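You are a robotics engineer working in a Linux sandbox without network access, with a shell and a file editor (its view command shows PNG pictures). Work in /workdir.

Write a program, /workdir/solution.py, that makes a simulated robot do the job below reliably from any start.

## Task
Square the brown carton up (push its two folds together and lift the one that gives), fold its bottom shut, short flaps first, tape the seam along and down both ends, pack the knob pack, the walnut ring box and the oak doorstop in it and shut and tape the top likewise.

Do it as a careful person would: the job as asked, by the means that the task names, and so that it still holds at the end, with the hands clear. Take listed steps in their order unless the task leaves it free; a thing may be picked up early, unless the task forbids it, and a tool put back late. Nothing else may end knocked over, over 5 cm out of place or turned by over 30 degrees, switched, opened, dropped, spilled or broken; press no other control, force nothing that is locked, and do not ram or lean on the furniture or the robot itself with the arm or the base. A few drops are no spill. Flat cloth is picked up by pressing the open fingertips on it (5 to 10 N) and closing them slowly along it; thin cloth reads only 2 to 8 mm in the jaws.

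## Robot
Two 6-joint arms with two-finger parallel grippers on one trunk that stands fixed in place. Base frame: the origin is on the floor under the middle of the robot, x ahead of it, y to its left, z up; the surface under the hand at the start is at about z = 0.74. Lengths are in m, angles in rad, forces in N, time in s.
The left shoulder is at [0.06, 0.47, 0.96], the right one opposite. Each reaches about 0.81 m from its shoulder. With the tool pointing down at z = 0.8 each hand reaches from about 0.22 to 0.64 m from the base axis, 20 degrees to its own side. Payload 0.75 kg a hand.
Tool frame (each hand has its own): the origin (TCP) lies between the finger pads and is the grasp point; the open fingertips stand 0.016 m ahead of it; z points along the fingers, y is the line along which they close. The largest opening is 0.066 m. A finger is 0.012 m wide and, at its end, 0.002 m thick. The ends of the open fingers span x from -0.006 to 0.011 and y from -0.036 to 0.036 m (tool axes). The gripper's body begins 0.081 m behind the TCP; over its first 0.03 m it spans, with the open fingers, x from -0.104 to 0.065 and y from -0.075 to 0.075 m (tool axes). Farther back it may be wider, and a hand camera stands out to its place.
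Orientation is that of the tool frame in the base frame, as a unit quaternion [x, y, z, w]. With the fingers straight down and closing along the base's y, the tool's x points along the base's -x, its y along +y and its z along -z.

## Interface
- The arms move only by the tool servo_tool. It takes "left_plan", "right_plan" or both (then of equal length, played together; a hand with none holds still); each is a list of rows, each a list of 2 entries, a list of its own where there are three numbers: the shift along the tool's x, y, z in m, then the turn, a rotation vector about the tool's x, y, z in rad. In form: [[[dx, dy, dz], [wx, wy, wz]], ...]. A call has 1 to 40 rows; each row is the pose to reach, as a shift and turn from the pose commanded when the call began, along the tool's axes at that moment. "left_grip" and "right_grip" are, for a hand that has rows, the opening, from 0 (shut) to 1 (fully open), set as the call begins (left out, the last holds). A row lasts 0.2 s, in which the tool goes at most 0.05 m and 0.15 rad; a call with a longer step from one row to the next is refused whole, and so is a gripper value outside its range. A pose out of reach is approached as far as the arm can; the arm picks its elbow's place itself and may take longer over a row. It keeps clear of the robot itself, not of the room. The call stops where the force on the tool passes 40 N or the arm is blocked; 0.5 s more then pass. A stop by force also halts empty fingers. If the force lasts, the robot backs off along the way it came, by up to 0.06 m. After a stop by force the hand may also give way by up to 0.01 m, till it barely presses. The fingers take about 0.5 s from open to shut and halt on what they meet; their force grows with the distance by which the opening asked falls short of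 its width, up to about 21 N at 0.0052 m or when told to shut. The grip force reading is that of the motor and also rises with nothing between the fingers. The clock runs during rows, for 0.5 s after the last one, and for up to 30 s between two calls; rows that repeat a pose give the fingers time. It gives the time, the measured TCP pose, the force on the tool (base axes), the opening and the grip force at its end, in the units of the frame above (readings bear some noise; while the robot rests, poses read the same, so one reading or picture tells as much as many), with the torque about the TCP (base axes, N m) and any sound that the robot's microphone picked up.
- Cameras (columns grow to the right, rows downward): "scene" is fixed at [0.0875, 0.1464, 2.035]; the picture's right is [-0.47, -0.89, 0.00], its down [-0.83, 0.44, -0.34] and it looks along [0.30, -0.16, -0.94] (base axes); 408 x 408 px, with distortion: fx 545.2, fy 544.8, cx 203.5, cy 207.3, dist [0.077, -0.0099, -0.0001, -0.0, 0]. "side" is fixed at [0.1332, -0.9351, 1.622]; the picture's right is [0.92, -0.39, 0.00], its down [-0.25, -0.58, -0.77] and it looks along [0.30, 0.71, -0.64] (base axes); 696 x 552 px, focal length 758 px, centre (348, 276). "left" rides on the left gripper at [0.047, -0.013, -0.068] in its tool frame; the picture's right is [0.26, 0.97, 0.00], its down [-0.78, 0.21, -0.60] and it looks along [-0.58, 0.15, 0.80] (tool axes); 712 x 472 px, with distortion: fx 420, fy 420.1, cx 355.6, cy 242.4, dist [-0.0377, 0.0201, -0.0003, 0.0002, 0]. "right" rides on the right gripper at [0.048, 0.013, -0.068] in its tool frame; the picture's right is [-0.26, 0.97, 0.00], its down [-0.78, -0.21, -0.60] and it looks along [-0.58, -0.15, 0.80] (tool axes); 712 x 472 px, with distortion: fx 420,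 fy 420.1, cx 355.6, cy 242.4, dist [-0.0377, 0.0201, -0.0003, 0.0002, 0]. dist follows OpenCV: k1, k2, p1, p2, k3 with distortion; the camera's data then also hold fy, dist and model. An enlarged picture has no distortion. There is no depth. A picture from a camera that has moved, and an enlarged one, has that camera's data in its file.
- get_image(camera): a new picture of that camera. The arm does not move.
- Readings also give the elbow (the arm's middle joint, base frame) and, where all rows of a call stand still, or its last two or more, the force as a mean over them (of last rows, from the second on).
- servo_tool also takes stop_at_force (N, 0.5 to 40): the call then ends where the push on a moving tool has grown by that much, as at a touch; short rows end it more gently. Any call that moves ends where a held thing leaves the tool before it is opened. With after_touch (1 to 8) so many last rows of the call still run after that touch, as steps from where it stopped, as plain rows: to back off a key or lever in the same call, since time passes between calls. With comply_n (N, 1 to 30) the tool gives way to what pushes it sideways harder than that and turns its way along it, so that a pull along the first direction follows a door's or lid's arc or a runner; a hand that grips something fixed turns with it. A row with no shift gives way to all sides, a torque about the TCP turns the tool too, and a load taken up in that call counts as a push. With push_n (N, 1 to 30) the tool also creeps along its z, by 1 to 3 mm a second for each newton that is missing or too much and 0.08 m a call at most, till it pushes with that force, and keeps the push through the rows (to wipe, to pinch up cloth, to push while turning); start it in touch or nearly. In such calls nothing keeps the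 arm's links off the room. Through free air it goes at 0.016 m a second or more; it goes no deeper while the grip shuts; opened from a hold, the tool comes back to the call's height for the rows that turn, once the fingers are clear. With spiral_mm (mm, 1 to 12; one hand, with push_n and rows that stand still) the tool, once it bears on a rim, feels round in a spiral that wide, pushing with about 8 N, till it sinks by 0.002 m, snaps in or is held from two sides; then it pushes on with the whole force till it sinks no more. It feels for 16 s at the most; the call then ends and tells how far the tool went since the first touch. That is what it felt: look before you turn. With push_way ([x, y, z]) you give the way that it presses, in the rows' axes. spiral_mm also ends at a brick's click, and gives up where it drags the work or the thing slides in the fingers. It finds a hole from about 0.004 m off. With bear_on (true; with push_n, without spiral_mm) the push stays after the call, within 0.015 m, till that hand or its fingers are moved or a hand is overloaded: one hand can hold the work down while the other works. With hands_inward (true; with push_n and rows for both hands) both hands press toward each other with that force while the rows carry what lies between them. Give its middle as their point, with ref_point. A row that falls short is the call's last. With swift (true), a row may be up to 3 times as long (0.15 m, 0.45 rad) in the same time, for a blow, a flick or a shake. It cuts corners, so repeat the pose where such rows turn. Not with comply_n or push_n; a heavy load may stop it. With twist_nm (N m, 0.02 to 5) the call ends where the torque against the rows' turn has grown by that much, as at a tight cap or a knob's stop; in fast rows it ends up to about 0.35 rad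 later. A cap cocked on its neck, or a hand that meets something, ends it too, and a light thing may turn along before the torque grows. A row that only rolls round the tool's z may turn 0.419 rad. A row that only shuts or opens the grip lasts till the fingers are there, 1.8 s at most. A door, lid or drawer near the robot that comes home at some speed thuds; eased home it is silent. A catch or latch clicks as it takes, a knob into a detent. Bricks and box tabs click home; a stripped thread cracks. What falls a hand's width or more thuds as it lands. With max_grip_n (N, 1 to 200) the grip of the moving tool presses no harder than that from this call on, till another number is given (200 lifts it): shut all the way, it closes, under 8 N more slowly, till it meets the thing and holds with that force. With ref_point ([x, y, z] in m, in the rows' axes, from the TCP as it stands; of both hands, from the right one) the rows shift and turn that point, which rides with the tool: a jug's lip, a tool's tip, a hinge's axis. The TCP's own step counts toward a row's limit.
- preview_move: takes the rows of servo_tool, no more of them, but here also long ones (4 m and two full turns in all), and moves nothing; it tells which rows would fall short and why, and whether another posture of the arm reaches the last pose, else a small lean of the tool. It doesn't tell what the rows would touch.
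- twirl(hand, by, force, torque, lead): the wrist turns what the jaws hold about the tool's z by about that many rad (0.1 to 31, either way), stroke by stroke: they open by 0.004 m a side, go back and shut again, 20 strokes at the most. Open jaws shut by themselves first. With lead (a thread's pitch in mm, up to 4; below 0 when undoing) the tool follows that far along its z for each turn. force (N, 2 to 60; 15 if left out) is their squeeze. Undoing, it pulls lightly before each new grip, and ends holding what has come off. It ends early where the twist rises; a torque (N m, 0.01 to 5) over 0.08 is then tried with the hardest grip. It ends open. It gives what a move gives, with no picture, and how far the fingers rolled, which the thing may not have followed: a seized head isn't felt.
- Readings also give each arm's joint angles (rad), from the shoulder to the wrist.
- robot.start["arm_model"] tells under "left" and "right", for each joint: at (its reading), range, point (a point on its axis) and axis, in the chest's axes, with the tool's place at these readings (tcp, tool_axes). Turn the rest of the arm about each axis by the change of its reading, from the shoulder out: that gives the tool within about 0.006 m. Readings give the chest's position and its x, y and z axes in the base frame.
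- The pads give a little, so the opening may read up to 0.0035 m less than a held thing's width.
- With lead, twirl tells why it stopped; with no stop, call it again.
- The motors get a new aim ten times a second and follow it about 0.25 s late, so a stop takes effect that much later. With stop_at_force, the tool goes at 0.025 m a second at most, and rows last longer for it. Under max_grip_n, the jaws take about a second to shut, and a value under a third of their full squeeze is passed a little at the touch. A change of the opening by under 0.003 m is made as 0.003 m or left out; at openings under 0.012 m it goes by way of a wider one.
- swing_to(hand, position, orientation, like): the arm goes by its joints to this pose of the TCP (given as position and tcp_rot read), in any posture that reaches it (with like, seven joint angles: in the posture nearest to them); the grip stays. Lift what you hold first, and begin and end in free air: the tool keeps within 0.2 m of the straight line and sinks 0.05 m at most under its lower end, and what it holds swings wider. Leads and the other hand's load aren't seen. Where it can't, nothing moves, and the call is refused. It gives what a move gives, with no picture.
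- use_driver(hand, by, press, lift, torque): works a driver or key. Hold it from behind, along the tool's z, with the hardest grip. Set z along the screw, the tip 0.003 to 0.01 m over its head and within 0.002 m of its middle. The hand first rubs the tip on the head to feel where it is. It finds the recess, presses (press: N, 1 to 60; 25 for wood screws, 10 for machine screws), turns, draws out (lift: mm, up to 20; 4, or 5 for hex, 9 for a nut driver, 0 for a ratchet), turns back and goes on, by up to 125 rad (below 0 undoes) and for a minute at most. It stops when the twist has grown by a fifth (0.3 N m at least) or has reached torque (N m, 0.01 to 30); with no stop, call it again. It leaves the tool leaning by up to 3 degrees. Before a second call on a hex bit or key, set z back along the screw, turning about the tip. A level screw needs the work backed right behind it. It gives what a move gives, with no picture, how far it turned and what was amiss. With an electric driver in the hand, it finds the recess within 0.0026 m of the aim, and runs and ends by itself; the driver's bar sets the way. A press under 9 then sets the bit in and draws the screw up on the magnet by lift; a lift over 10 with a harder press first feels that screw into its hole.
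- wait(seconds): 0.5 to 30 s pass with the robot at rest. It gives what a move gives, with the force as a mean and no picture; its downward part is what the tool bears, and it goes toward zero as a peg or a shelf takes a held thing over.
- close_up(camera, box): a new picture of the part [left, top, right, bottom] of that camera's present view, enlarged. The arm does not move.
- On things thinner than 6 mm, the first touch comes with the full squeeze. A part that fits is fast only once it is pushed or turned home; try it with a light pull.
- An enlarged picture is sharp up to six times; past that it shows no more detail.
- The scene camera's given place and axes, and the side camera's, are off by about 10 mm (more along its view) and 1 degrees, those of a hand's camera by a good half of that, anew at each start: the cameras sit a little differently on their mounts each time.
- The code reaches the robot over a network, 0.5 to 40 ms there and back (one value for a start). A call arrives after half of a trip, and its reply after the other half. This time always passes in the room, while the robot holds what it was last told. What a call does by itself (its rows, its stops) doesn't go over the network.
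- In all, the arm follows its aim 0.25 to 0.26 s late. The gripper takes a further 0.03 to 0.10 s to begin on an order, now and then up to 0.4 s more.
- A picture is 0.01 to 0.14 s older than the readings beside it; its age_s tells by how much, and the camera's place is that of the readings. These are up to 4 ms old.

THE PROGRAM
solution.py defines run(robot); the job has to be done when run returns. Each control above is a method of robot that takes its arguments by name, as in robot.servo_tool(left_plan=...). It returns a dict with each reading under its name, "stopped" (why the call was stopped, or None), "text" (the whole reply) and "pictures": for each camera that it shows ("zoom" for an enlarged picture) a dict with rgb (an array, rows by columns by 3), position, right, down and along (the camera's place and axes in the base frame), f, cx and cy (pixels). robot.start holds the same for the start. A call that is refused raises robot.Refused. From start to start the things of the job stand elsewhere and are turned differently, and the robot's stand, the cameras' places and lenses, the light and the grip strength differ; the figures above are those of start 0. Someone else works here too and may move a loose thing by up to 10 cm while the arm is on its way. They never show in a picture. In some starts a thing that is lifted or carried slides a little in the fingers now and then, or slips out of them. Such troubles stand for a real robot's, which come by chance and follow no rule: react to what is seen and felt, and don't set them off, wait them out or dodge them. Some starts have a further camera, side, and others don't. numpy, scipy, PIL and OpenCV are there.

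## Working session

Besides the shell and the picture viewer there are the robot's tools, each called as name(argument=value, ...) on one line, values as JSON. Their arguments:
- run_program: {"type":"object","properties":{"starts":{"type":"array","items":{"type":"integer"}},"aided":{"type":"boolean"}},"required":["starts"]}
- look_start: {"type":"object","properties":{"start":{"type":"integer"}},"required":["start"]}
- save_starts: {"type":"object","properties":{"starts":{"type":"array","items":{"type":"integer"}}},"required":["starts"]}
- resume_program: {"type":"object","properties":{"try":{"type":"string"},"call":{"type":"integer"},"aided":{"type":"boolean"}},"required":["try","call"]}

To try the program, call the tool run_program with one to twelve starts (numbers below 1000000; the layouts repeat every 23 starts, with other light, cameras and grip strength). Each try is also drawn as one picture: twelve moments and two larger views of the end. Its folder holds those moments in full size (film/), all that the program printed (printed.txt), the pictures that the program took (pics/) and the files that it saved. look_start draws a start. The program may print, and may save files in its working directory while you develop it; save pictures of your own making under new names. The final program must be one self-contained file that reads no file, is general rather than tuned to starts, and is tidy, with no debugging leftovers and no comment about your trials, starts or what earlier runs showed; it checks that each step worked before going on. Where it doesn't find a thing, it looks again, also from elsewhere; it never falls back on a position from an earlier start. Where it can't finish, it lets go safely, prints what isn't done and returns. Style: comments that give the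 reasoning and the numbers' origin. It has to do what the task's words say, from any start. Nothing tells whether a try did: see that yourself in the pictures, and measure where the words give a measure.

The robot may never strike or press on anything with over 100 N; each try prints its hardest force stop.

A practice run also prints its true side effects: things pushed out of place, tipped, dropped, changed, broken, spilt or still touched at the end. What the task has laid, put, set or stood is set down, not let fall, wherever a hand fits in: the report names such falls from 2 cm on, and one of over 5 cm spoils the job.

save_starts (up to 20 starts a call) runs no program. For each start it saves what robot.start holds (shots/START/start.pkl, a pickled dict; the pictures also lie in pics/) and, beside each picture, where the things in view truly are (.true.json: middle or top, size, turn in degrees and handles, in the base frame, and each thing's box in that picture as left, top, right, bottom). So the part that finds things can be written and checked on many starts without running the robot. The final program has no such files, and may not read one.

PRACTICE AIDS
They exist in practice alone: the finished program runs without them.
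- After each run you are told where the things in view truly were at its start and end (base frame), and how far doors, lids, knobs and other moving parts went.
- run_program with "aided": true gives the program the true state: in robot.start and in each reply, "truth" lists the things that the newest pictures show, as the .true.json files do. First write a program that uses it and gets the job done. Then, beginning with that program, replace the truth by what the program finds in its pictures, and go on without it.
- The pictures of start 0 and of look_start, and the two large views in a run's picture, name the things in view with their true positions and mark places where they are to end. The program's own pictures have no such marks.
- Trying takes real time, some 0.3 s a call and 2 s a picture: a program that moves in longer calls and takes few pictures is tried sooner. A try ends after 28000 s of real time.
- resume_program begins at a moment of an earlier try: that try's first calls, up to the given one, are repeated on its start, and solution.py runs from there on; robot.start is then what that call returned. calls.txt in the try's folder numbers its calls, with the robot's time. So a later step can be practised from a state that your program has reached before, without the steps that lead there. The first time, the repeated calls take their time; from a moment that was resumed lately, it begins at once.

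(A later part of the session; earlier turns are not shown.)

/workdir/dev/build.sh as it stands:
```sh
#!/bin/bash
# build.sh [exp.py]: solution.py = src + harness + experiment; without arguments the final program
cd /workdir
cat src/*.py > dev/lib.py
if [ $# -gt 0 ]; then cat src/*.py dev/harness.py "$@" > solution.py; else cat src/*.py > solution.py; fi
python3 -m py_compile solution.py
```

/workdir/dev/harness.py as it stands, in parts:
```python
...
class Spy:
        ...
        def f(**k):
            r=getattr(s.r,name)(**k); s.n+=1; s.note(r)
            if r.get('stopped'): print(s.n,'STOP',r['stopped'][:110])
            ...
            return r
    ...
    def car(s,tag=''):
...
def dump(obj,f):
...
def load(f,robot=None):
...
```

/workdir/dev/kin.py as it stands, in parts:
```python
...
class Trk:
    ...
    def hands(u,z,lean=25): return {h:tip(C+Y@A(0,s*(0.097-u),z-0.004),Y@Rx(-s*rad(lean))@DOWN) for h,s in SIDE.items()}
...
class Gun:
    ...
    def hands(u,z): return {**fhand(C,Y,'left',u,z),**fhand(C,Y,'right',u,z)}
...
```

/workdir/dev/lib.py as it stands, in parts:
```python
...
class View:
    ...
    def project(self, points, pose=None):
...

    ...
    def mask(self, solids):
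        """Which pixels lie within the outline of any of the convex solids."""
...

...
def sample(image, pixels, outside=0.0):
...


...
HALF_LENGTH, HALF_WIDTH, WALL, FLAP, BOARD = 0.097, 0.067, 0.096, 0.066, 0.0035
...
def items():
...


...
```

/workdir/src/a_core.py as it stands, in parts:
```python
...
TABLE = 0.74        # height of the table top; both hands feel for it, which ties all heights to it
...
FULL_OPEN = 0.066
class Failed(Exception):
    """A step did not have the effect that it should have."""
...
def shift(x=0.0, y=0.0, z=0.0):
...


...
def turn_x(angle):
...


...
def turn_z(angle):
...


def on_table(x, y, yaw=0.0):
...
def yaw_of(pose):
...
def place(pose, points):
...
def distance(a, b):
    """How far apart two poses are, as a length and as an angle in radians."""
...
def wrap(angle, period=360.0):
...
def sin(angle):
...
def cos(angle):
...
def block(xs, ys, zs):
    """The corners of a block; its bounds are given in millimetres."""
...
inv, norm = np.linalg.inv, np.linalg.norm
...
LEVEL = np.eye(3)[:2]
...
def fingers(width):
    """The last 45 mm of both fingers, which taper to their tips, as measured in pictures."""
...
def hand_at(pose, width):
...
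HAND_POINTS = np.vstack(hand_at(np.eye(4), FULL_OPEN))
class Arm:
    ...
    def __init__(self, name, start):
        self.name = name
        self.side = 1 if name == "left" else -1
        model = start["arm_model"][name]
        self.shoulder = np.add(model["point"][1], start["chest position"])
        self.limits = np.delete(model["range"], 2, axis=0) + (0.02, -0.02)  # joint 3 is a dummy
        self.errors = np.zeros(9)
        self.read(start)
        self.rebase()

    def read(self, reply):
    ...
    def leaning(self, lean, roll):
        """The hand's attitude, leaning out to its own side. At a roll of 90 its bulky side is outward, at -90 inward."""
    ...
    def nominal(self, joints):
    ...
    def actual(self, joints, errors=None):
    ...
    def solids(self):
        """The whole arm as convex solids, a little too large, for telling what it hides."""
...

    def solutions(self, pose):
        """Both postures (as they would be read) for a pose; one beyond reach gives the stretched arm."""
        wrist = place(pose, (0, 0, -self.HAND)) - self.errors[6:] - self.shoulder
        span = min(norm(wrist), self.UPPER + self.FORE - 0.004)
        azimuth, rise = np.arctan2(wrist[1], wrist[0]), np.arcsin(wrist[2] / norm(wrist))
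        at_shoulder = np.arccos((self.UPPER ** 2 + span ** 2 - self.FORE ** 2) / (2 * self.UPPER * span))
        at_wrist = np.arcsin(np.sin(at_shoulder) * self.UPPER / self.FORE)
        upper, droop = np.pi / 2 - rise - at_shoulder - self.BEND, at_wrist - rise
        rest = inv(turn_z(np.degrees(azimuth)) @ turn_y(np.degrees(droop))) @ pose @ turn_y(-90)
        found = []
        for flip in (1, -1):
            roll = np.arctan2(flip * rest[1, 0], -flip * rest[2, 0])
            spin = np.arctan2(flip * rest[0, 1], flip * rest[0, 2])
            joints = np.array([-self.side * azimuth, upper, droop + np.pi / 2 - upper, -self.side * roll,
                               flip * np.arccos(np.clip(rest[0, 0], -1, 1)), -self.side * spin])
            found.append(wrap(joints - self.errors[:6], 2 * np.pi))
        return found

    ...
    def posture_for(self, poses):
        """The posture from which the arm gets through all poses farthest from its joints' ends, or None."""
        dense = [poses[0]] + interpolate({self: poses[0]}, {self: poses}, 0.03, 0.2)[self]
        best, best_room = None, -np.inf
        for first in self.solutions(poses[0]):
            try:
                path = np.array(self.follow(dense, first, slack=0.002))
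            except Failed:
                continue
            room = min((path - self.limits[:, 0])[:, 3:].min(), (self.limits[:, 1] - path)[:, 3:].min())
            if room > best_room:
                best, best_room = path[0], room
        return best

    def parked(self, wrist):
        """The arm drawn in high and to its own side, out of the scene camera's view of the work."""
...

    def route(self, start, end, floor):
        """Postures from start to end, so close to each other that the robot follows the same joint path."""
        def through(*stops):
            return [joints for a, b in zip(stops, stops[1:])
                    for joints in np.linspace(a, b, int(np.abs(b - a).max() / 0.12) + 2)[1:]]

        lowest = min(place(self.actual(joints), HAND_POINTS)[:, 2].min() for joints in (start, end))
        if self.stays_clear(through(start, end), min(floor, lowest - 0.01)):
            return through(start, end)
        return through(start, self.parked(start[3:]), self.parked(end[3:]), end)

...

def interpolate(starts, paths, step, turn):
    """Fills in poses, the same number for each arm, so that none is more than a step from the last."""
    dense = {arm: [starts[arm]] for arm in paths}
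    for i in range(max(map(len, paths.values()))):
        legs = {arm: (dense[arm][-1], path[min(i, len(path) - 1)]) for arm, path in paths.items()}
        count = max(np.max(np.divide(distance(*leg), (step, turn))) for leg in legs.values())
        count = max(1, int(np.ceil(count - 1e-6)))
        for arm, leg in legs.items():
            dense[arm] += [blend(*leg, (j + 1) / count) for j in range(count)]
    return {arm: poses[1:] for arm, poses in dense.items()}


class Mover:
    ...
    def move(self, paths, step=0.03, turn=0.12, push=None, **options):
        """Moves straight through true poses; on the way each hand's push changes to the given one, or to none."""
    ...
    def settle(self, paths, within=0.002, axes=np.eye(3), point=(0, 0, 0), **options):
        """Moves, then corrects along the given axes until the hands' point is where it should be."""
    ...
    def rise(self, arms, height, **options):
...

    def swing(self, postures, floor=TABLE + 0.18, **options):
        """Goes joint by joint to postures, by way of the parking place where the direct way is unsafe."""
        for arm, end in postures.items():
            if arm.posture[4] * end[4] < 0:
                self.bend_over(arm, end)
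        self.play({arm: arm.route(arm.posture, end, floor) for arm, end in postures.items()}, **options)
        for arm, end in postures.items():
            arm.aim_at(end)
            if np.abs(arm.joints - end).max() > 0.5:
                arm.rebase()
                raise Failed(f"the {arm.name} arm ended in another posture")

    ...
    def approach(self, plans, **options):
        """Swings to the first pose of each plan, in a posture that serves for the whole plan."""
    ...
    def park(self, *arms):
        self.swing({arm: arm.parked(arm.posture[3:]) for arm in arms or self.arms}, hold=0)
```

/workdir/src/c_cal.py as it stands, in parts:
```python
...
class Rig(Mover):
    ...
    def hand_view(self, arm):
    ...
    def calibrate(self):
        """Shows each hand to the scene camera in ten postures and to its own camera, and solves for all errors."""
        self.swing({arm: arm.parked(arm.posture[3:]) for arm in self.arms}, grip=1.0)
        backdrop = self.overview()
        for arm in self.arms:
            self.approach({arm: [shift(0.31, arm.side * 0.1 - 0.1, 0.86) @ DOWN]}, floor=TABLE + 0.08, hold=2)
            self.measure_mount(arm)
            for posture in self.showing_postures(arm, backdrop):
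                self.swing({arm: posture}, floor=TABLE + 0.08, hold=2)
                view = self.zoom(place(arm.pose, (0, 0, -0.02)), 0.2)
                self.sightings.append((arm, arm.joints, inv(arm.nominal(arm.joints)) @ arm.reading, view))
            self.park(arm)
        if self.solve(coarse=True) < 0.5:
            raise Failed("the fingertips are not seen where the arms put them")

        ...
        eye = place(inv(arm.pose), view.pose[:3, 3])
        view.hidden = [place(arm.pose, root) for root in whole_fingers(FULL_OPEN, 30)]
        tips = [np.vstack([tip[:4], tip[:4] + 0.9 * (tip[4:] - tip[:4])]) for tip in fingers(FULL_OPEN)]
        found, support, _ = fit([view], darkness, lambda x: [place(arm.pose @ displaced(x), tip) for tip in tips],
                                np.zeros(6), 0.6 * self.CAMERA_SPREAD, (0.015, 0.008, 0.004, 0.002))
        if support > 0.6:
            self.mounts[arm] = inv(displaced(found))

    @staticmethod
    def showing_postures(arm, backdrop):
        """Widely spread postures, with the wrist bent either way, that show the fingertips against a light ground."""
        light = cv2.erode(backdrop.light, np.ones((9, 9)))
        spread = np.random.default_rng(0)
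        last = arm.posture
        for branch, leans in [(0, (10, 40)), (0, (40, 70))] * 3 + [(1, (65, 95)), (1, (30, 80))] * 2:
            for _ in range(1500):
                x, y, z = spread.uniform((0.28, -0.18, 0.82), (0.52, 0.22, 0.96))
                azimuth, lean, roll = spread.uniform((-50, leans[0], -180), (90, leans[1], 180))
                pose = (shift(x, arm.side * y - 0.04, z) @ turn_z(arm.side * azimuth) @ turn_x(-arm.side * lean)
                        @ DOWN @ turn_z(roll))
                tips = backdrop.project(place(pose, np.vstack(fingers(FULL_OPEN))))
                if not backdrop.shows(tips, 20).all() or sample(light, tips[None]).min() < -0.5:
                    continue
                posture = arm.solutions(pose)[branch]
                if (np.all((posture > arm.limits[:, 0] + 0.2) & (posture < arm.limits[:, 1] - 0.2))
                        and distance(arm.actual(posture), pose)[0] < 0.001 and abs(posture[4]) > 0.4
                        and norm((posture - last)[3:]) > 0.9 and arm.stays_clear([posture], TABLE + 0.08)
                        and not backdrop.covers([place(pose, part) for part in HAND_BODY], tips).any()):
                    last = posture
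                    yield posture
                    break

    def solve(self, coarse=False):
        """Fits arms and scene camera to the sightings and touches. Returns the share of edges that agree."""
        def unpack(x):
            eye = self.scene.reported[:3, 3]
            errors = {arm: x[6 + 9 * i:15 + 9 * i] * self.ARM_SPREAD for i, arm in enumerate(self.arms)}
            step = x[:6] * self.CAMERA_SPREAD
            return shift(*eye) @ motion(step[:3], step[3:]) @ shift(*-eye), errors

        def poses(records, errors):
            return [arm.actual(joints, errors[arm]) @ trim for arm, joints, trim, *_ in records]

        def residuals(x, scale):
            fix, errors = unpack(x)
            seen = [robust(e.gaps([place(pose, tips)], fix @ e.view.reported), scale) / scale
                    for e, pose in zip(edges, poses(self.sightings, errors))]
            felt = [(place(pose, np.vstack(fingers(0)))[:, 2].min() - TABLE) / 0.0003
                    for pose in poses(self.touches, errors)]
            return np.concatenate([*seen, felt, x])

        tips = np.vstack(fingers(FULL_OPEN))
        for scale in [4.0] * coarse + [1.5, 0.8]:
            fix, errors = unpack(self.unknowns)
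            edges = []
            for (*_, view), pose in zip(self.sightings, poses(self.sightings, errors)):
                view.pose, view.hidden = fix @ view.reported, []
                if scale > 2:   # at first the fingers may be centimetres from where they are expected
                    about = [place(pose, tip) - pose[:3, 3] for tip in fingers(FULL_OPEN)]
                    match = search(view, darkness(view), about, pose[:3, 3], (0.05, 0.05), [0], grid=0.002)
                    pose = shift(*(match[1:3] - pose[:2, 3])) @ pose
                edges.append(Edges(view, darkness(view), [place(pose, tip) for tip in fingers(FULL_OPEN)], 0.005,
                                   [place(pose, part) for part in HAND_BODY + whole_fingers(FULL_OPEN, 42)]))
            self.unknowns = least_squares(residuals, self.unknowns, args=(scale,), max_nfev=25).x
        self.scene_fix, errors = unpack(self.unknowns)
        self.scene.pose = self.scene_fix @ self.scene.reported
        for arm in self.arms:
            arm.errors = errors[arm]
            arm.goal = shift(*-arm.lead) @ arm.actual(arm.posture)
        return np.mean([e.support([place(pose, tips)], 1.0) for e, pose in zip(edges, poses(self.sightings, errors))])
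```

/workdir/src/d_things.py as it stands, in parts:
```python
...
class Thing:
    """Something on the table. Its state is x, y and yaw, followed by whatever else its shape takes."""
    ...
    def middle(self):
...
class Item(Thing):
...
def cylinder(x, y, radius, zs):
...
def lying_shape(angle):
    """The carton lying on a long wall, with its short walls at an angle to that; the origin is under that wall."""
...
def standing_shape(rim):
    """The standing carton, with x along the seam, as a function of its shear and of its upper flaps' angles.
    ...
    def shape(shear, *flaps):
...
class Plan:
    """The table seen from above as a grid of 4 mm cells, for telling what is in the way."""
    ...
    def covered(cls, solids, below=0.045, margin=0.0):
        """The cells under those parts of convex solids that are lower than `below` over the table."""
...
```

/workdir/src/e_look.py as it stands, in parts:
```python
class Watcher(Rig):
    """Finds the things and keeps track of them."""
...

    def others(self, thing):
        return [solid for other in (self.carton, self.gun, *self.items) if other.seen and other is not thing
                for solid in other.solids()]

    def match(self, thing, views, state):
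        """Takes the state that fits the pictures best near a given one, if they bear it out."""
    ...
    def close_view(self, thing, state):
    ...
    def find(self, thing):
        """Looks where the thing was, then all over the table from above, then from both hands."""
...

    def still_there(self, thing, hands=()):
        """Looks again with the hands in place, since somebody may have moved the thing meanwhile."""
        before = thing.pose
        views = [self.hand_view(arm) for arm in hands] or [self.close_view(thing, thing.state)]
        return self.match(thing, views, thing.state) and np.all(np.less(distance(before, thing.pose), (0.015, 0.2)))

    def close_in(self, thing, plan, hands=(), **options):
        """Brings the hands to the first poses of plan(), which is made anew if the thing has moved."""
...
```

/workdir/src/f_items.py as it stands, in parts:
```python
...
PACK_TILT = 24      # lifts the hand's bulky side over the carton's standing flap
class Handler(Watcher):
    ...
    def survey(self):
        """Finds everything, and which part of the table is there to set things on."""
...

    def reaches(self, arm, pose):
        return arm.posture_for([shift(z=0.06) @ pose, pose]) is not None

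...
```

```bash
cd /workdir; python3 - <<'E'
s=open('src/a_core.py').read()
old=s[s.index("    def route(self"):s.index("def interpolate")]
s=s.replace(old,'''    def route(self, end, obstacles):
        """Postures up to `end`, so close to each other that the robot follows the same joint path."""
        def through(*stops):
            return [joints for a, b in itertools.pairwise(stops)
                    for joints in np.linspace(a, b, int(np.abs(b - a).max() / 0.12) + 2)[1:]]

        start = self.posture
        floor = min(TABLE + 0.08, *(self.outline(joints)[:, 2].min() - 0.005 for joints in (start, end)))
        for share in (0, 0.3, 0.6, 1):    # the arm is drawn in no more than it needs to be
            path = through(start, *(joints + share * (self.parked(joints[3:]) - joints) for joints in (start, end)), end)
            if self.stays_clear(path, floor, obstacles):
                break
        return path

    def outline(self, joints):
        return place(self.actual(joints), np.vstack([HAND_POINTS, *self.load]))

    def stays_clear(self, postures, floor, obstacles=()):
        """Whether hand and load stay above the floor, the robot's stand and upright cylinders, and short of the leaflet."""
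        x, y, z = np.vstack([self.outline(joints) for joints in postures]).T
        return (np.all((z > np.where(x < 0.23, 0.85, floor)) & (x < 0.64 + 0.5 * (z - TABLE)))
                and all(np.all((z > top) | (np.hypot(x - cx, y - cy) > radius)) for cx, cy, radius, top in obstacles))


''')
s=s.replace('''        self.errors = np.zeros(9)
''','''        self.errors = np.zeros(9)
        self.load = []      # what the hand holds, as solids in its own frame
''')
s=s.replace("def swing(self, postures, floor=TABLE + 0.18, **options):","def obstacles(self):\n        return []\n\n    def swing(self, postures, **options):")
s=s.replace("arm.route(arm.posture, end, floor)","arm.route(end, self.obstacles())")
s=s.replace('''        """The posture from which the arm gets through all poses farthest from its joints' ends, or None."""
''','''        """The posture from which the arm gets through all poses farthest from its joints' ends, or None."""
        if max(norm(self.wrist(pose)) for pose in poses) > self.UPPER + self.FORE - 0.008:
            return None
''')
s=s.replace('''    def solutions(self, pose):
        """Both postures (as they would be read) for a pose; one beyond reach gives the stretched arm."""
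        wrist = place(pose, (0, 0, -self.HAND)) - self.errors[6:] - self.shoulder
''','''    def wrist(self, pose):
        return pose[:3, 3] - self.HAND * pose[:3, 2] - self.errors[6:] - self.shoulder

    def solutions(self, pose):
        """Both postures (as they would be read) for a pose; one beyond reach gives the stretched arm."""
        wrist = self.wrist(pose)
''')
s=s.replace('''        self.swing({arm: arm.parked(arm.posture[3:]) for arm in arms or self.arms}, hold=0)''','''        away = {arm: arm.parked(arm.posture[3:]) for arm in arms or self.arms}
        away = {arm: posture for arm, posture in away.items() if np.abs(posture - arm.posture).max() > 0.05}
        if away:
            self.swing(away)''')
open('src/a_core.py','w').write(s)
s=open('src/c_cal.py').read()
s=s.replace(", floor=TABLE + 0.08, hold=2",", hold=2")
open('src/c_cal.py','w').write(s)
s=open('src/e_look.py').read()
old=s[s.index("    def still_there"):]
s=s.replace(old,'''    def close_in(self, thing, plan, by_hand=False, **options):
        """Brings the hands to the first poses of plan() and looks again, as somebody may have moved the thing."""
        for _ in range(4):
            paths, before = plan(), thing.pose
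            self.approach(paths, hold=2, **options)
            views = [self.hand_view(arm) for arm in paths] if by_hand else [self.close_view(thing, thing.state)]
            if self.match(thing, views, thing.state) and np.all(np.less(distance(before, thing.pose), (0.015, 0.2))):
                return
            self.park()
            self.find(thing)
        raise Failed(f"the {thing.name} is not where the hands go for it")
''')
s=s.replace('''    def others(self, thing):''','''    def obstacles(self):
        top = np.vstack(self.carton.solids())[:, 2].max()
        return [(*self.carton.state[:2], self.carton.size / 2 + 0.03, top + 0.02)] if top > TABLE + 0.05 else []

    def others(self, thing):''')
open('src/e_look.py','w').write(s)
s=open('src/f_items.py').read()
s=s[:s.index("    def reaches(")]+'''    @staticmethod
    def over(hand):
        """A pose short of a grip, from which the hand's camera sees what is to be gripped."""
        return shift(z=0.02) @ hand @ shift(0.02, 0, -0.05)

    def can_work(self, arm, hand, item, blocked):
        """Whether the arm gets down to a grip on the table, with room for the opened fingers."""
        posture = arm.posture_for([hand, self.over(hand)])
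        return (posture is not None and arm.stays_clear([posture], TABLE, self.obstacles())
                and not (Plan.covered(hand_at(hand, item.width + 0.012), 0.04) & blocked).any())

    def in_the_way_of(self, item):
        return Plan.covered([solid for solid in self.others(item) if solid[:, 2].max() > TABLE + 0.015], 1.0)

    def packing_grips(self, item, pose, blocked):
        """Each (arm, grip, lean) by which an item at a pose can be taken for packing."""
        for arm, turn in itertools.product(self.arms, range(0, 360, item.period)):
            grip = item.grip(turn, item.off_centre, PACK_TILT)
            if self.can_work(arm, pose @ grip, item, blocked):
                yield arm, grip, np.eye(4)

    def any_grips(self, item, blocked):
        """All other ways to take it. To lean sideways tips the item a little, but reaches farther."""
        for lean, tilt, arm, turn in itertools.product((0, 15, -15), (20, 0, 40, -20, -40), self.arms,
                                                       range(0, 360, min(item.period, 180))):
            grip = item.grip(turn, 0.03 * cos(turn) if item.period == 360 else 0, tilt)
            axis = shift(*grip[:3, 3]) @ turn_z(turn)
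            if self.can_work(arm, item.pose @ axis @ turn_x(lean) @ inv(axis) @ grip, item, blocked):
                yield arm, grip, axis @ turn_x(lean) @ inv(axis)

    def free_spots(self, item, zone):
        """Poses for the item on the table, outside the zone and clear of all else; the remotest first."""
        free = np.uint8(self.table & ~zone & ~Plan.covered(self.others(item), 1.0, 0.018))
        points, spots = Plan.points(), []
        for yaw in range(0, 360, 30):
            corners = place(turn_z(yaw), item.shape()[0])[:, :2] / Plan.CELL + 17
            footprint = cv2.fillConvexPoly(np.zeros((35, 35), np.uint8), cv2.convexHull(np.int32(corners + 0.5)), 1)
            spots += [(x, y, yaw) for x, y, _ in points[::2, ::2][cv2.erode(free, footprint)[::2, ::2] > 0]]
        return [on_table(*spot) for spot in sorted(spots, key=lambda spot: -spot[0] - abs(spot[1]))]

    def pick(self, item, choose):
        """Takes the item up in the way that choose() names, (arm, grip, lean, ...), and returns that way."""
        def plan():
            way[:] = choose()
            hand = item.pose @ way[2] @ way[1]
            return {way[0]: [self.over(hand), hand]}

        way = []
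        self.close_in(item, plan, by_hand=True, grip=1.0)
        arm, hand = way[0], item.pose @ way[2] @ way[1]
        self.settle({arm: shift(z=0.022) @ hand}, grip=min(1.0, (item.width + 0.014) / FULL_OPEN))
        self.settle({arm: hand}, step=0.01)
        self.grip([arm], 0)
        self.move({arm: [shift(z=0.025) @ hand, self.over(hand)]}, step=0.015)
        item.seen = False
        if abs(arm.width - item.width + 0.002) > 0.005:
            raise Failed(f"the {item.name} is not in the hand")
        arm.load = [place(inv(way[1]), solid) for solid in item.shape()]
        return way

    def set_aside(self, item, zones):
        """Moves the item out of as many of the zones as can be, to where it can be taken for packing if possible."""
        def choose():
            blocked = self.in_the_way_of(item)
            grips = [*self.packing_grips(item, item.pose, blocked), *self.any_grips(item, blocked)]
            for count in range(len(zones), 0, -1):
                spots = self.free_spots(item, np.any(zones[:count], axis=0))
                for fussy, spot in itertools.product((True, False), spots):
                    if not fussy or any(self.packing_grips(item, spot, blocked)):
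                        for way in grips:
                            if self.can_work(way[0], spot @ way[1], item, blocked):
                                return *way, spot
            raise Failed(f"there is no room for the {item.name}")

        arm, grip, _, spot = self.pick(item, choose)
        self.approach({arm: [self.over(spot @ grip), spot @ grip]})
        self.settle({arm: shift(z=0.022) @ spot @ grip}, within=0.003)
        self.move({arm: spot @ grip}, step=0.008, push={arm: (0, 0, -2)})
        self.grip([arm], item.width + 0.014)
        arm.load = []
        self.move({arm: [shift(z=0.025) @ spot @ grip, self.over(spot @ grip)]})
        item.state, item.seen = np.r_[spot[:2, 3], yaw_of(spot)], True
        self.park(arm)

    def make_room(self, needed, later=()):
        """Clears the items from under the solids of the next step, and if possible from those of later ones."""
        zones = [Plan.covered(solids, margin=0.016) for solids in (needed, later)]
        for _ in range(8):
            for item in self.items:
                self.find(item)
            inside = [item for item in self.items if (Plan.covered(item.solids(), margin=0) & Plan.covered(needed, margin=0.008)).any()]
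            if not inside:
                return
            self.attempt(self.set_aside, max(inside, key=lambda item: item.state[1]), zones, tries=1, quietly=True)
        raise Failed("the items are still in the way")
'''
open('src/f_items.py','w').write(s)
E
cat > src/g_square.py <<'E'


# ------------------------------------------------------------------------------------ squaring up

WORK = np.array([0.37, -0.03])      # where both hands reach all of the standing carton
TUBE_X = 0.45                       # nearer in, the wrists meet the robot's stand when they take the lying carton


class Squarer(Handler):
    """Turns the flat carton into a tube that stands bottom up."""

    def find_flat(self):
        """The outline is the same after half a turn, but the dark slots between the flaps lie off the middle."""
        self.find(self.carton)
        view = self.close_view(self.carton, self.carton.state)
        light = np.where(view.mask(view.hidden), 1.0, view.light)
        xs, ys = np.meshgrid(np.linspace(-0.038, -0.02, 19), np.r_[-0.105:-0.06:0.005, 0.06:0.105:0.005])
        slots = [view.project(place(self.carton.pose @ turn_z(turn), np.dstack([xs, ys, 0 * xs + 0.008])))
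                 for turn in (0, 180)]
        dark = [np.minimum(sample(light, pixels).min(1), 0).mean() for pixels in slots]
        self.carton.state[2] = wrap(self.carton.state[2] + 180 * np.argmin(dark))

    def fold_hands(self, flat, angle=0.0, gap=0.0, lift=0.0, left_lean=18):
        """The shut fingertips on the two folds, with the right one swung up by an angle about its wall's crease.

        A tip that rests on the table has its leading corner 3 mm up at a lean of 18 degrees, and 6 mm at 36.
        So the left one meets only the lower layer and the right one the upper, and the squeeze parts them.
        """
        frame, wall = flat @ turn_z(90), 0.127
        left = shift(0, HALF_FLAT + gap, 0.0099 * sin(left_lean) + lift) @ self.left.leaning(left_lean, -90)
        right = (shift(0, wall - HALF_FLAT - wall * cos(angle) - gap, 0.0099 * sin(36) + wall * sin(angle) + lift)
                 @ self.right.leaning(36, -90))
        return {self.left: frame @ left @ shift(x=0.0014), self.right: frame @ right @ shift(x=0.0014)}

    def squaring_room(self, flat):
        """The solids that the carton and the hands take up on the table from squaring to standing."""
        poses = [*self.fold_hands(flat, gap=0.025).values(), *self.fold_hands(flat).values(),
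                 self.fold_hands(flat, gap=0.03, left_lean=45)[self.left]]
        tube = on_table(TUBE_X, flat[1, 3] + HALF_FLAT - HALF_LENGTH, -90)
        return ([solid for pose in poses for solid in hand_at(pose, 0)] + [place(flat, solid) for solid in FLAT_SHAPE]
                + [np.vstack([place(tube, lying_shape(90)[0]), place(on_table(*WORK, -90), standing_shape(WALL)(0)[0])])])

    def squaring_place(self):
        """As far to the right as the left arm and the tape gun allow, which leaves the most room for the items."""
        gun = Plan.covered(self.gun.solids(), 1.0, 0.012)
        for y in np.arange(-0.21, 0, 0.01):
            if not (Plan.covered(self.squaring_room(on_table(0.385, y, -90)), 0.064) & gun).any():
                break
        return on_table(0.385, y, -90)

    def drag_path(self, target):
        """Up to a quarter turn toward the target. Large turns are made midway between the stand, leaflet and gun."""
        x, y, yaw = self.carton.state
        turn = np.clip(wrap(yaw_of(target) - yaw), -90, 90)
        stops = [self.carton.pose, on_table(*target[:2, 3], yaw + turn)]
        if abs(turn) > 30:
            y = max(target[1, 3], np.vstack(self.gun.solids())[:, 1].max() + 0.21)
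            stops[1:1] = on_table(0.41, y, yaw), on_table(0.41, y, yaw + turn)
        return stops[:1] + interpolate({0: stops[0]}, {0: stops[1:]}, 0.02, 0.1)[0]

    def drag(self):
        """Slides the flat carton under two fingertips until its folds face the hands."""
        def tips(path, height):
            across = inv(path[len(path) // 2]) @ shift(*path[len(path) // 2][:3, 3])
            return {arm: [shift(*place(pose @ across, (0, arm.side * 0.08, height))) @ arm.leaning(30, -90)
                          for pose in path] for arm in self.arms}

        def plan():
            self.find_flat()
            path = self.drag_path(target)
            self.make_room([place(pose, solid) for pose in path for solid in FLAT_SHAPE] + self.squaring_room(target),
                           self.standing_room())
            return {arm: tips(path, 0.08)[arm][:1] + poses for arm, poses in tips(path, 0.012).items()}

        for _ in range(5):
            self.find_flat()
            target = self.squaring_place()
            if np.all(np.less(distance(self.carton.pose, target), (0.012, 0.08))):
                return self.make_room(self.squaring_room(self.carton.pose), self.standing_room())
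            self.close_in(self.carton, plan, grip=0.0)
            paths, press = tips(self.drag_path(target), 0.012), {arm: (0, 0, -10) for arm in self.arms}
            self.settle({arm: shift(z=0.015) @ path[0] for arm, path in paths.items()}, within=0.004)
            self.move({arm: path[0] for arm, path in paths.items()}, step=0.006, push=press)
            self.settle(paths, within=0.004, axes=LEVEL, step=0.015, push=press)
            self.rise(self.arms, 0.07, step=0.015)
            self.carton.state[:] = *self.drag_path(target)[-1][:2, 3], yaw_of(self.drag_path(target)[-1])
            self.park()
        raise Failed("the flat carton does not slide into place")

    def feel_table(self):
        """Presses both shut hands on the table, which ties the heights of arms and camera to it."""
        for depth in (0.018, 0.008, 0.008):
            self.rise(self.arms, -depth, step=0.005)
            if min(arm.pose[2, 3] - arm.goal[2, 3] for arm in self.arms) > 0.008:
                self.touches += [(arm, arm.joints, inv(arm.nominal(arm.joints)) @ arm.reading) for arm in self.arms]
                self.solve()
                return
        raise Failed("the table is not felt")

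    def square(self):
        """Pushes the two folds together and lifts the right one, on past square, as the creases spring back."""
        left, right, flat = self.left, self.right, self.carton
        self.close_in(flat, lambda: {arm: [self.fold_hands(flat.pose, gap=0.025, lift=0.08)[arm], pose]
                                     for arm, pose in self.fold_hands(flat.pose).items()}, grip=0.0)
        self.settle(self.fold_hands(flat.pose, gap=0.022, lift=0.008), step=0.015)
        self.feel_table()
        self.move(self.fold_hands(flat.pose, gap=0.022))
        if not self.match(flat, [self.close_view(flat, flat.state)], flat.state):
            raise Failed("the flat carton is not between the hands")
        frame = (flat.pose @ turn_z(90))[:3, :3]

        def fold(angles, squeeze, lift, **pose):
            """The squeeze acts from fold to fold, the lift along the right fold's arc."""
            chord = np.array([0, 0.195 + 0.127 * cos(angles[-1]), -0.127 * sin(angles[-1])])
            force = squeeze * chord / norm(chord) + lift * np.array([0, sin(angles[-1]), cos(angles[-1])])
            poses = [self.fold_hands(flat.pose, angle, **pose) for angle in angles]
            self.move({arm: [hands[arm] for hands in poses] for arm in self.arms}, step=0.008,
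                      push={right: frame @ force, left: frame @ (0, -force[1], -1.5)})
            self.debug(angles[-1])

        self.move(self.fold_hands(flat.pose), step=0.005, push={arm: (0, 0, -2) for arm in self.arms})
        fold([0], 10, -1)
        fold([0], 18, 3)
        fold([5, 10, 15], 18, 7)
        fold([25, 35, 45], 9, 6)
        if abs(norm(left.pose[:3, 3] - right.pose[:3, 3]) - 0.298) > 0.01:
            raise Failed("the fold did not give")
        fold([55], 6, 4, left_lean=45)
        fold([65, 75, 85, 95, 105], 3, 4, left_lean=45)
        self.move({left: [self.fold_hands(flat.pose, gap=0.03, left_lean=45)[left],
                          self.fold_hands(flat.pose, gap=0.12, lift=0.1, left_lean=45)[left]]})
        for angles, down in (([115, 125, 135, 145], 6), ([130, 115, 100, 85, 70], 0)):
            self.move({right: [self.fold_hands(flat.pose, angle)[right] for angle in angles]}, step=0.008, hold=5,
                      push={right: (0, 0, -down)})
            self.debug(angles[-1])
        self.move({right: shift(0, -0.03, 0.06) @ right.goal})
        self.carton = Thing("carton", lying_shape, 180, (*place(flat.pose, (0.0985 - HALF_FLAT, 0, 0))[:2], flat.state[2], 85), [8])
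        self.carton.seen = True
        self.park()
        self.find(self.carton)
        if self.carton.state[3] < 72:
            raise Failed("the carton has sprung back")

    def debug(self, *a):
        pass

    def standing_room(self):
        return [place(on_table(*WORK), cylinder(0, 0, 125, (0, 160)))] + [
            place(on_table(*WORK), block((-50, 50), (side * 150, side * 215), (0, 160))) for side in (1, -1)]

    def attempt(self, step, *arguments, tries=3, quietly=False):
        step(*arguments)
E
cat > src/z_job.py <<'E'


class Job(Squarer):
    pass
E
cat >> dev/harness.py <<'E'
NOTES=[]
def _note(s,thing,views,state,support,in_sight):
    R=s.robot; n={'carton':'brown carton','tape gun':'red tape gun'}.get(thing.name,thing.name); t=R.T.get(n)
    print(R.n,'see',thing.name[:6],np.round(state[:2]*1e3).astype(int),np.round(state[2:]).astype(int),'%.2f %.2f'%(support,in_sight),'|',t and (t['centre'][:2],t['yaw']) if t and t['n']>=R.n-1 else '')
    for i,v in enumerate(views):
        im=np.uint8(np.clip(v.rgb,0,255)).copy()
        for q in thing.solids(state): cv2.polylines(im,[cv2.convexHull(np.int32(v.project(q)*16))],True,(0,255,0) if support>=.6 and in_sight>=.3 else (255,0,0),1,cv2.LINE_AA,4)
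        cv2.putText(im,f'{R.n} {support:.2f}',(4,22),0,0.8,(0,0,255),2); cv2.imwrite(f'see_{R.n:03d}_{i}.jpg',im[...,::-1])
Watcher.note=_note
def _dbg(s,*a):
    R=s.robot
    if R.aided: R.get_image(camera='scene'); R.car(a)
    for h in s.arms: print('    ',h.name[0],(h.pose[:3,3]*1e3).round(),'lag',((h.goal-h.pose)[:3,3]*1e3).round(),'w %.3f'%h.width,end='')
    print()
Job.debug=_dbg
def begin(robot,res=None):
    R=Spy(robot,res[1] if res else 0); R.aided='truth' in robot.start
    if not res: return Job(R)
    return load(f'/workdir/runs/{res[0]}/at_{res[1]}.pkl',R)
def mark(g,tag):
    print('==',tag,g.robot.n); dump(g,f'at_{g.robot.n}.pkl')
def guarded(f):
    def run(robot):
        try: f(robot)
        except Exception: traceback.print_exc(file=sys.stdout,limit=-4)
        robot.close_up(camera='scene',box=[0,0,20,20])
    return run
E
cat > dev/x2.py <<'E'
@guarded
def run(robot):
    g=begin(robot); g.calibrate(); mark(g,'cal'); g.survey(); g.drag(); mark(g,'dragged'); g.square(); mark(g,'squared')
E
cat > dev/pr.sh <<'E'
#!/bin/bash
# pr.sh [n]: printed text of the last n runs
cd /workdir/runs; for d in $(ls | tail -${1:-1}); do echo "## $d"; cut -c1-${3:-170} $d/printed.txt | tail -${2:-200}; done
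E
chmod +x dev/pr.sh; dev/build.sh dev/x2.py
```

```text
(no output)
```

run_program(starts=[13], aided=true)

```text
start 13: the program ran to its end; ended at 153 s after 49 calls; force stops 0; side effects: none; picture: runs/069_start13/film.png
truly, at the start (base frame, m): brown carton middle [0.39, -0.09, 0.742], turned -90.0 degrees; knob pack middle [0.55, 0.005, 0.756], turned 97.0 degrees; brown carton inside top [0.348, -0.09, 0.808], turned -90.0 degrees; walnut ring box middle [0.393, 0.183, 0.759], turned 20.0 degrees; oak doorstop middle [0.466, 0.117, 0.757], turned 88.0 degrees; brown carton front bottom flap middle [0.309, -0.09, 0.742], turned to 0.0 degrees (shut 90.0, open 0.0); brown carton left bottom flap middle [0.313, -0.06, 0.748], turned to 0.0 degrees (shut 90.0, open 0.0); brown carton back bottom flap middle [0.309, -0.22, 0.75], turned to 0.0 degrees (shut 90.0, open 0.0); brown carton left wall middle [0.39, -0.06, 0.748], turned to 2.0 degrees (shut 90.0, open 0.0); brown carton back wall middle [0.39, -0.22, 0.75], turned to 178.0 degrees (shut 90.0, open 0.0); brown carton left top flap middle [0.467, -0.06, 0.748], turned to 0.0 degrees (shut 90.0, open 0.0); brown carton front top flap middle [0.471, -0.09, 0.742], turned to 0.0 degrees (shut 90.0, open 0.0); brown carton back top flap middle [0.471, -0.22, 0.75], turned to 0.0 degrees (shut 90.0, open 0.0); red tape gun middle [0.434, -0.461, 0.769], turned 10.0 degrees; carton leaflet middle [0.719, -0.155, 0.873], turned -90.0 degrees
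truly, at the end (base frame, m): brown carton middle [0.39, -0.09, 0.742], turned -90.0 degrees; knob pack middle [0.55, 0.005, 0.756], turned 97.0 degrees; brown carton inside top [0.348, -0.09, 0.808], turned -90.0 degrees; walnut ring box middle [0.393, 0.183, 0.759], turned 20.0 degrees; oak doorstop middle [0.466, 0.117, 0.757], turned 88.0 degrees
truly, parts that move: brown carton front bottom flap turns from 90 (shut) to 0 (open) degrees: 0 at the start, 0 to 0 on the way, 0 at the end; brown carton left bottom flap turns from 90 (shut) to 0 (open) degrees: 0 at the start, 0 to 0 on the way, 0 at the end; brown carton back bottom flap turns from 90 (shut) to 0 (open) degrees: 0 at the start, 0 to 0 on the way, 0 at the end; brown carton left wall turns from 90 (shut) to 0 (open) degrees: 2 at the start, 2 to 2 on the way, 2 at the end; brown carton back wall turns from 90 (shut) to 0 (open) degrees: 178 at the start, 178 to 178 on the way, 178 at the end; brown carton left top flap turns from 90 (shut) to 0 (open) degrees: 0 at the start, 0 to 0 on the way, 0 at the end; brown carton front top flap turns from 90 (shut) to 0 (open) degrees: 0 at the start, 0 to 0 on the way, 0 at the end; brown carton back top flap turns from 90 (shut) to 0 (open) degrees: 0 at the start, 0 to 0 on the way, 0 at the end
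== cal 48
Traceback (most recent call last):
  File "solution.py", line 1221, in run
    try: f(robot)
         ~^^^^^^^
  File "solution.py", line 1227, in run
    g=begin(robot); g.calibrate(); mark(g,'cal'); g.survey(); g.drag(); mark(g,'dragged'); g.square(); mark(g,'squared')
                                   ~~~~^^^^^^^^^
  File "solution.py", line 1218, in mark
    print('==',tag,g.robot.n); dump(g,f'at_{g.robot.n}.pkl')
                               ~~~~^^^^^^^^^^^^^^^^^^^^^^^^^
  File "solution.py", line 1183, in dump
    try: pickle.dump(obj,open(f,'wb'))
         ~~~~~~~~~~~^^^^^^^^^^^^^^^^^^
AttributeError: Can't get local object 'Thing.__init__.<locals>.<lambda>'
```

```bash
cd /workdir && ls && wc -l src/*.py && cat dev/build.sh && cat dev/harness.py && cat dev/x2.py && cat dev/pr.sh
```

```text
__pycache__
dev
pics
runs
shots
solution.py
src
start0
  386 src/a_core.py
  168 src/b_view.py
  137 src/c_cal.py
  117 src/d_things.py
   72 src/e_look.py
  119 src/f_items.py
  152 src/g_square.py
    4 src/z_job.py
 1155 total
#!/bin/bash
# build.sh [exp.py]: solution.py = src + harness + experiment; without arguments the final program
cd /workdir
cat src/*.py > dev/lib.py
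if [ $# -gt 0 ]; then cat src/*.py dev/harness.py "$@" > solution.py; else cat src/*.py > solution.py; fi
python3 -m py_compile solution.py


# ================= development harness (not part of the final program) =================
import pickle, os, time, traceback
np.set_printoptions(precision=4, suppress=True, linewidth=200)
import sys,types
def _reg():
    m=types.ModuleType(__name__); m.__dict__.update(globals()); sys.modules[__name__]=m
class Spy:
    def __init__(s,r,n=0): s.r=r; s.n=n; s.start=r.start; s.Refused=r.Refused; s.last=r.start; s.T={}; s.note(r.start); s.log=[]
    def note(s,r):
        s.last=r
        for t in r.get('truth',[]): s.T[t['name']]=dict(t,n=s.n)
    def __getattr__(s,name):
        def f(**k):
            r=getattr(s.r,name)(**k); s.n+=1; s.note(r)
            if r.get('stopped'): print(s.n,'STOP',r['stopped'][:110])
            if r.get('sound'): print(s.n,'SOUND',r['sound'])
            s.log.append((s.n,name,{a:b for a,b in r.items() if a not in('pictures','text')}))
            return r
        return f
    def car(s,tag=''):
        T={t['name'].replace('brown carton','').strip():t for t in s.last.get('truth',[]) if 'brown carton' in t['name']}
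        c=T.get(''); w=T.get('left wall') or T.get('right wall') or {}
        print(s.n,'car',tag,c and (c['centre'],c['yaw'],c['tilt']),'wall',w.get('now'),' '.join(''.join(x[0] for x in n.split()[:2])+f"={t['now']:.0f}" for n,t in sorted(T.items(),key=lambda a:a[0].split()[1:]+[a[0]]) if 'flap' in n))
def dump(obj,f):
    _reg(); r=obj.robot; obj.robot=None
    try: pickle.dump(obj,open(f,'wb'))
    finally: obj.robot=r
def load(f,robot=None):
    _reg(); o=pickle.load(open(f,'rb')); o.robot=robot; return o
_play=Mover.play
def _dplay(s,postures,**k):
    n0=s.robot.n
    try: _play(s,postures,**k)
    except Failed as e:
        print(s.robot.n,'PLAY',str(e)[:130])
        if 'row' in str(e) and 'force' not in str(e):
            for a,P in postures.items():
                P=np.array(P); i=np.argmin([distance(a.nominal(q),a.reading)[1]+5*distance(a.nominal(q),a.reading)[0] for q in P]); print('   ',a.name,i,len(P),'plan',P[i],'read',a.joints)
        raise
Mover.play=_dplay
NOTES=[]
def _note(s,thing,views,state,support,in_sight):
    R=s.robot; n={'carton':'brown carton','tape gun':'red tape gun'}.get(thing.name,thing.name); t=R.T.get(n)
    print(R.n,'see',thing.name[:6],np.round(state[:2]*1e3).astype(int),np.round(state[2:]).astype(int),'%.2f %.2f'%(support,in_sight),'|',t and (t['centre'][:2],t['yaw']) if t and t['n']>=R.n-1 else '')
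    for i,v in enumerate(views):
        im=np.uint8(np.clip(v.rgb,0,255)).copy()
        for q in thing.solids(state): cv2.polylines(im,[cv2.convexHull(np.int32(v.project(q)*16))],True,(0,255,0) if support>=.6 and in_sight>=.3 else (255,0,0),1,cv2.LINE_AA,4)
        cv2.putText(im,f'{R.n} {support:.2f}',(4,22),0,0.8,(0,0,255),2); cv2.imwrite(f'see_{R.n:03d}_{i}.jpg',im[...,::-1])
Watcher.note=_note
def _dbg(s,*a):
    R=s.robot
    if R.aided: R.get_image(camera='scene'); R.car(a)
    for h in s.arms: print('    ',h.name[0],(h.pose[:3,3]*1e3).round(),'lag',((h.goal-h.pose)[:3,3]*1e3).round(),'w %.3f'%h.width,end='')
    print()
Job.debug=_dbg
def begin(robot,res=None):
    R=Spy(robot,res[1] if res else 0); R.aided='truth' in robot.start
    if not res: return Job(R)
    return load(f'/workdir/runs/{res[0]}/at_{res[1]}.pkl',R)
def mark(g,tag):
    print('==',tag,g.robot.n); dump(g,f'at_{g.robot.n}.pkl')
def guarded(f):
    def run(robot):
        try: f(robot)
        except Exception: traceback.print_exc(file=sys.stdout,limit=-4)
        robot.close_up(camera='scene',box=[0,0,20,20])
    return run
@guarded
def run(robot):
    g=begin(robot); g.calibrate(); mark(g,'cal'); g.survey(); g.drag(); mark(g,'dragged'); g.square(); mark(g,'squared')
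#!/bin/bash
# pr.sh [n]: printed text of the last n runs
cd /workdir/runs; for d in $(ls | tail -${1:-1}); do echo "## $d"; cut -c1-${3:-170} $d/printed.txt | tail -${2:-200}; done
```

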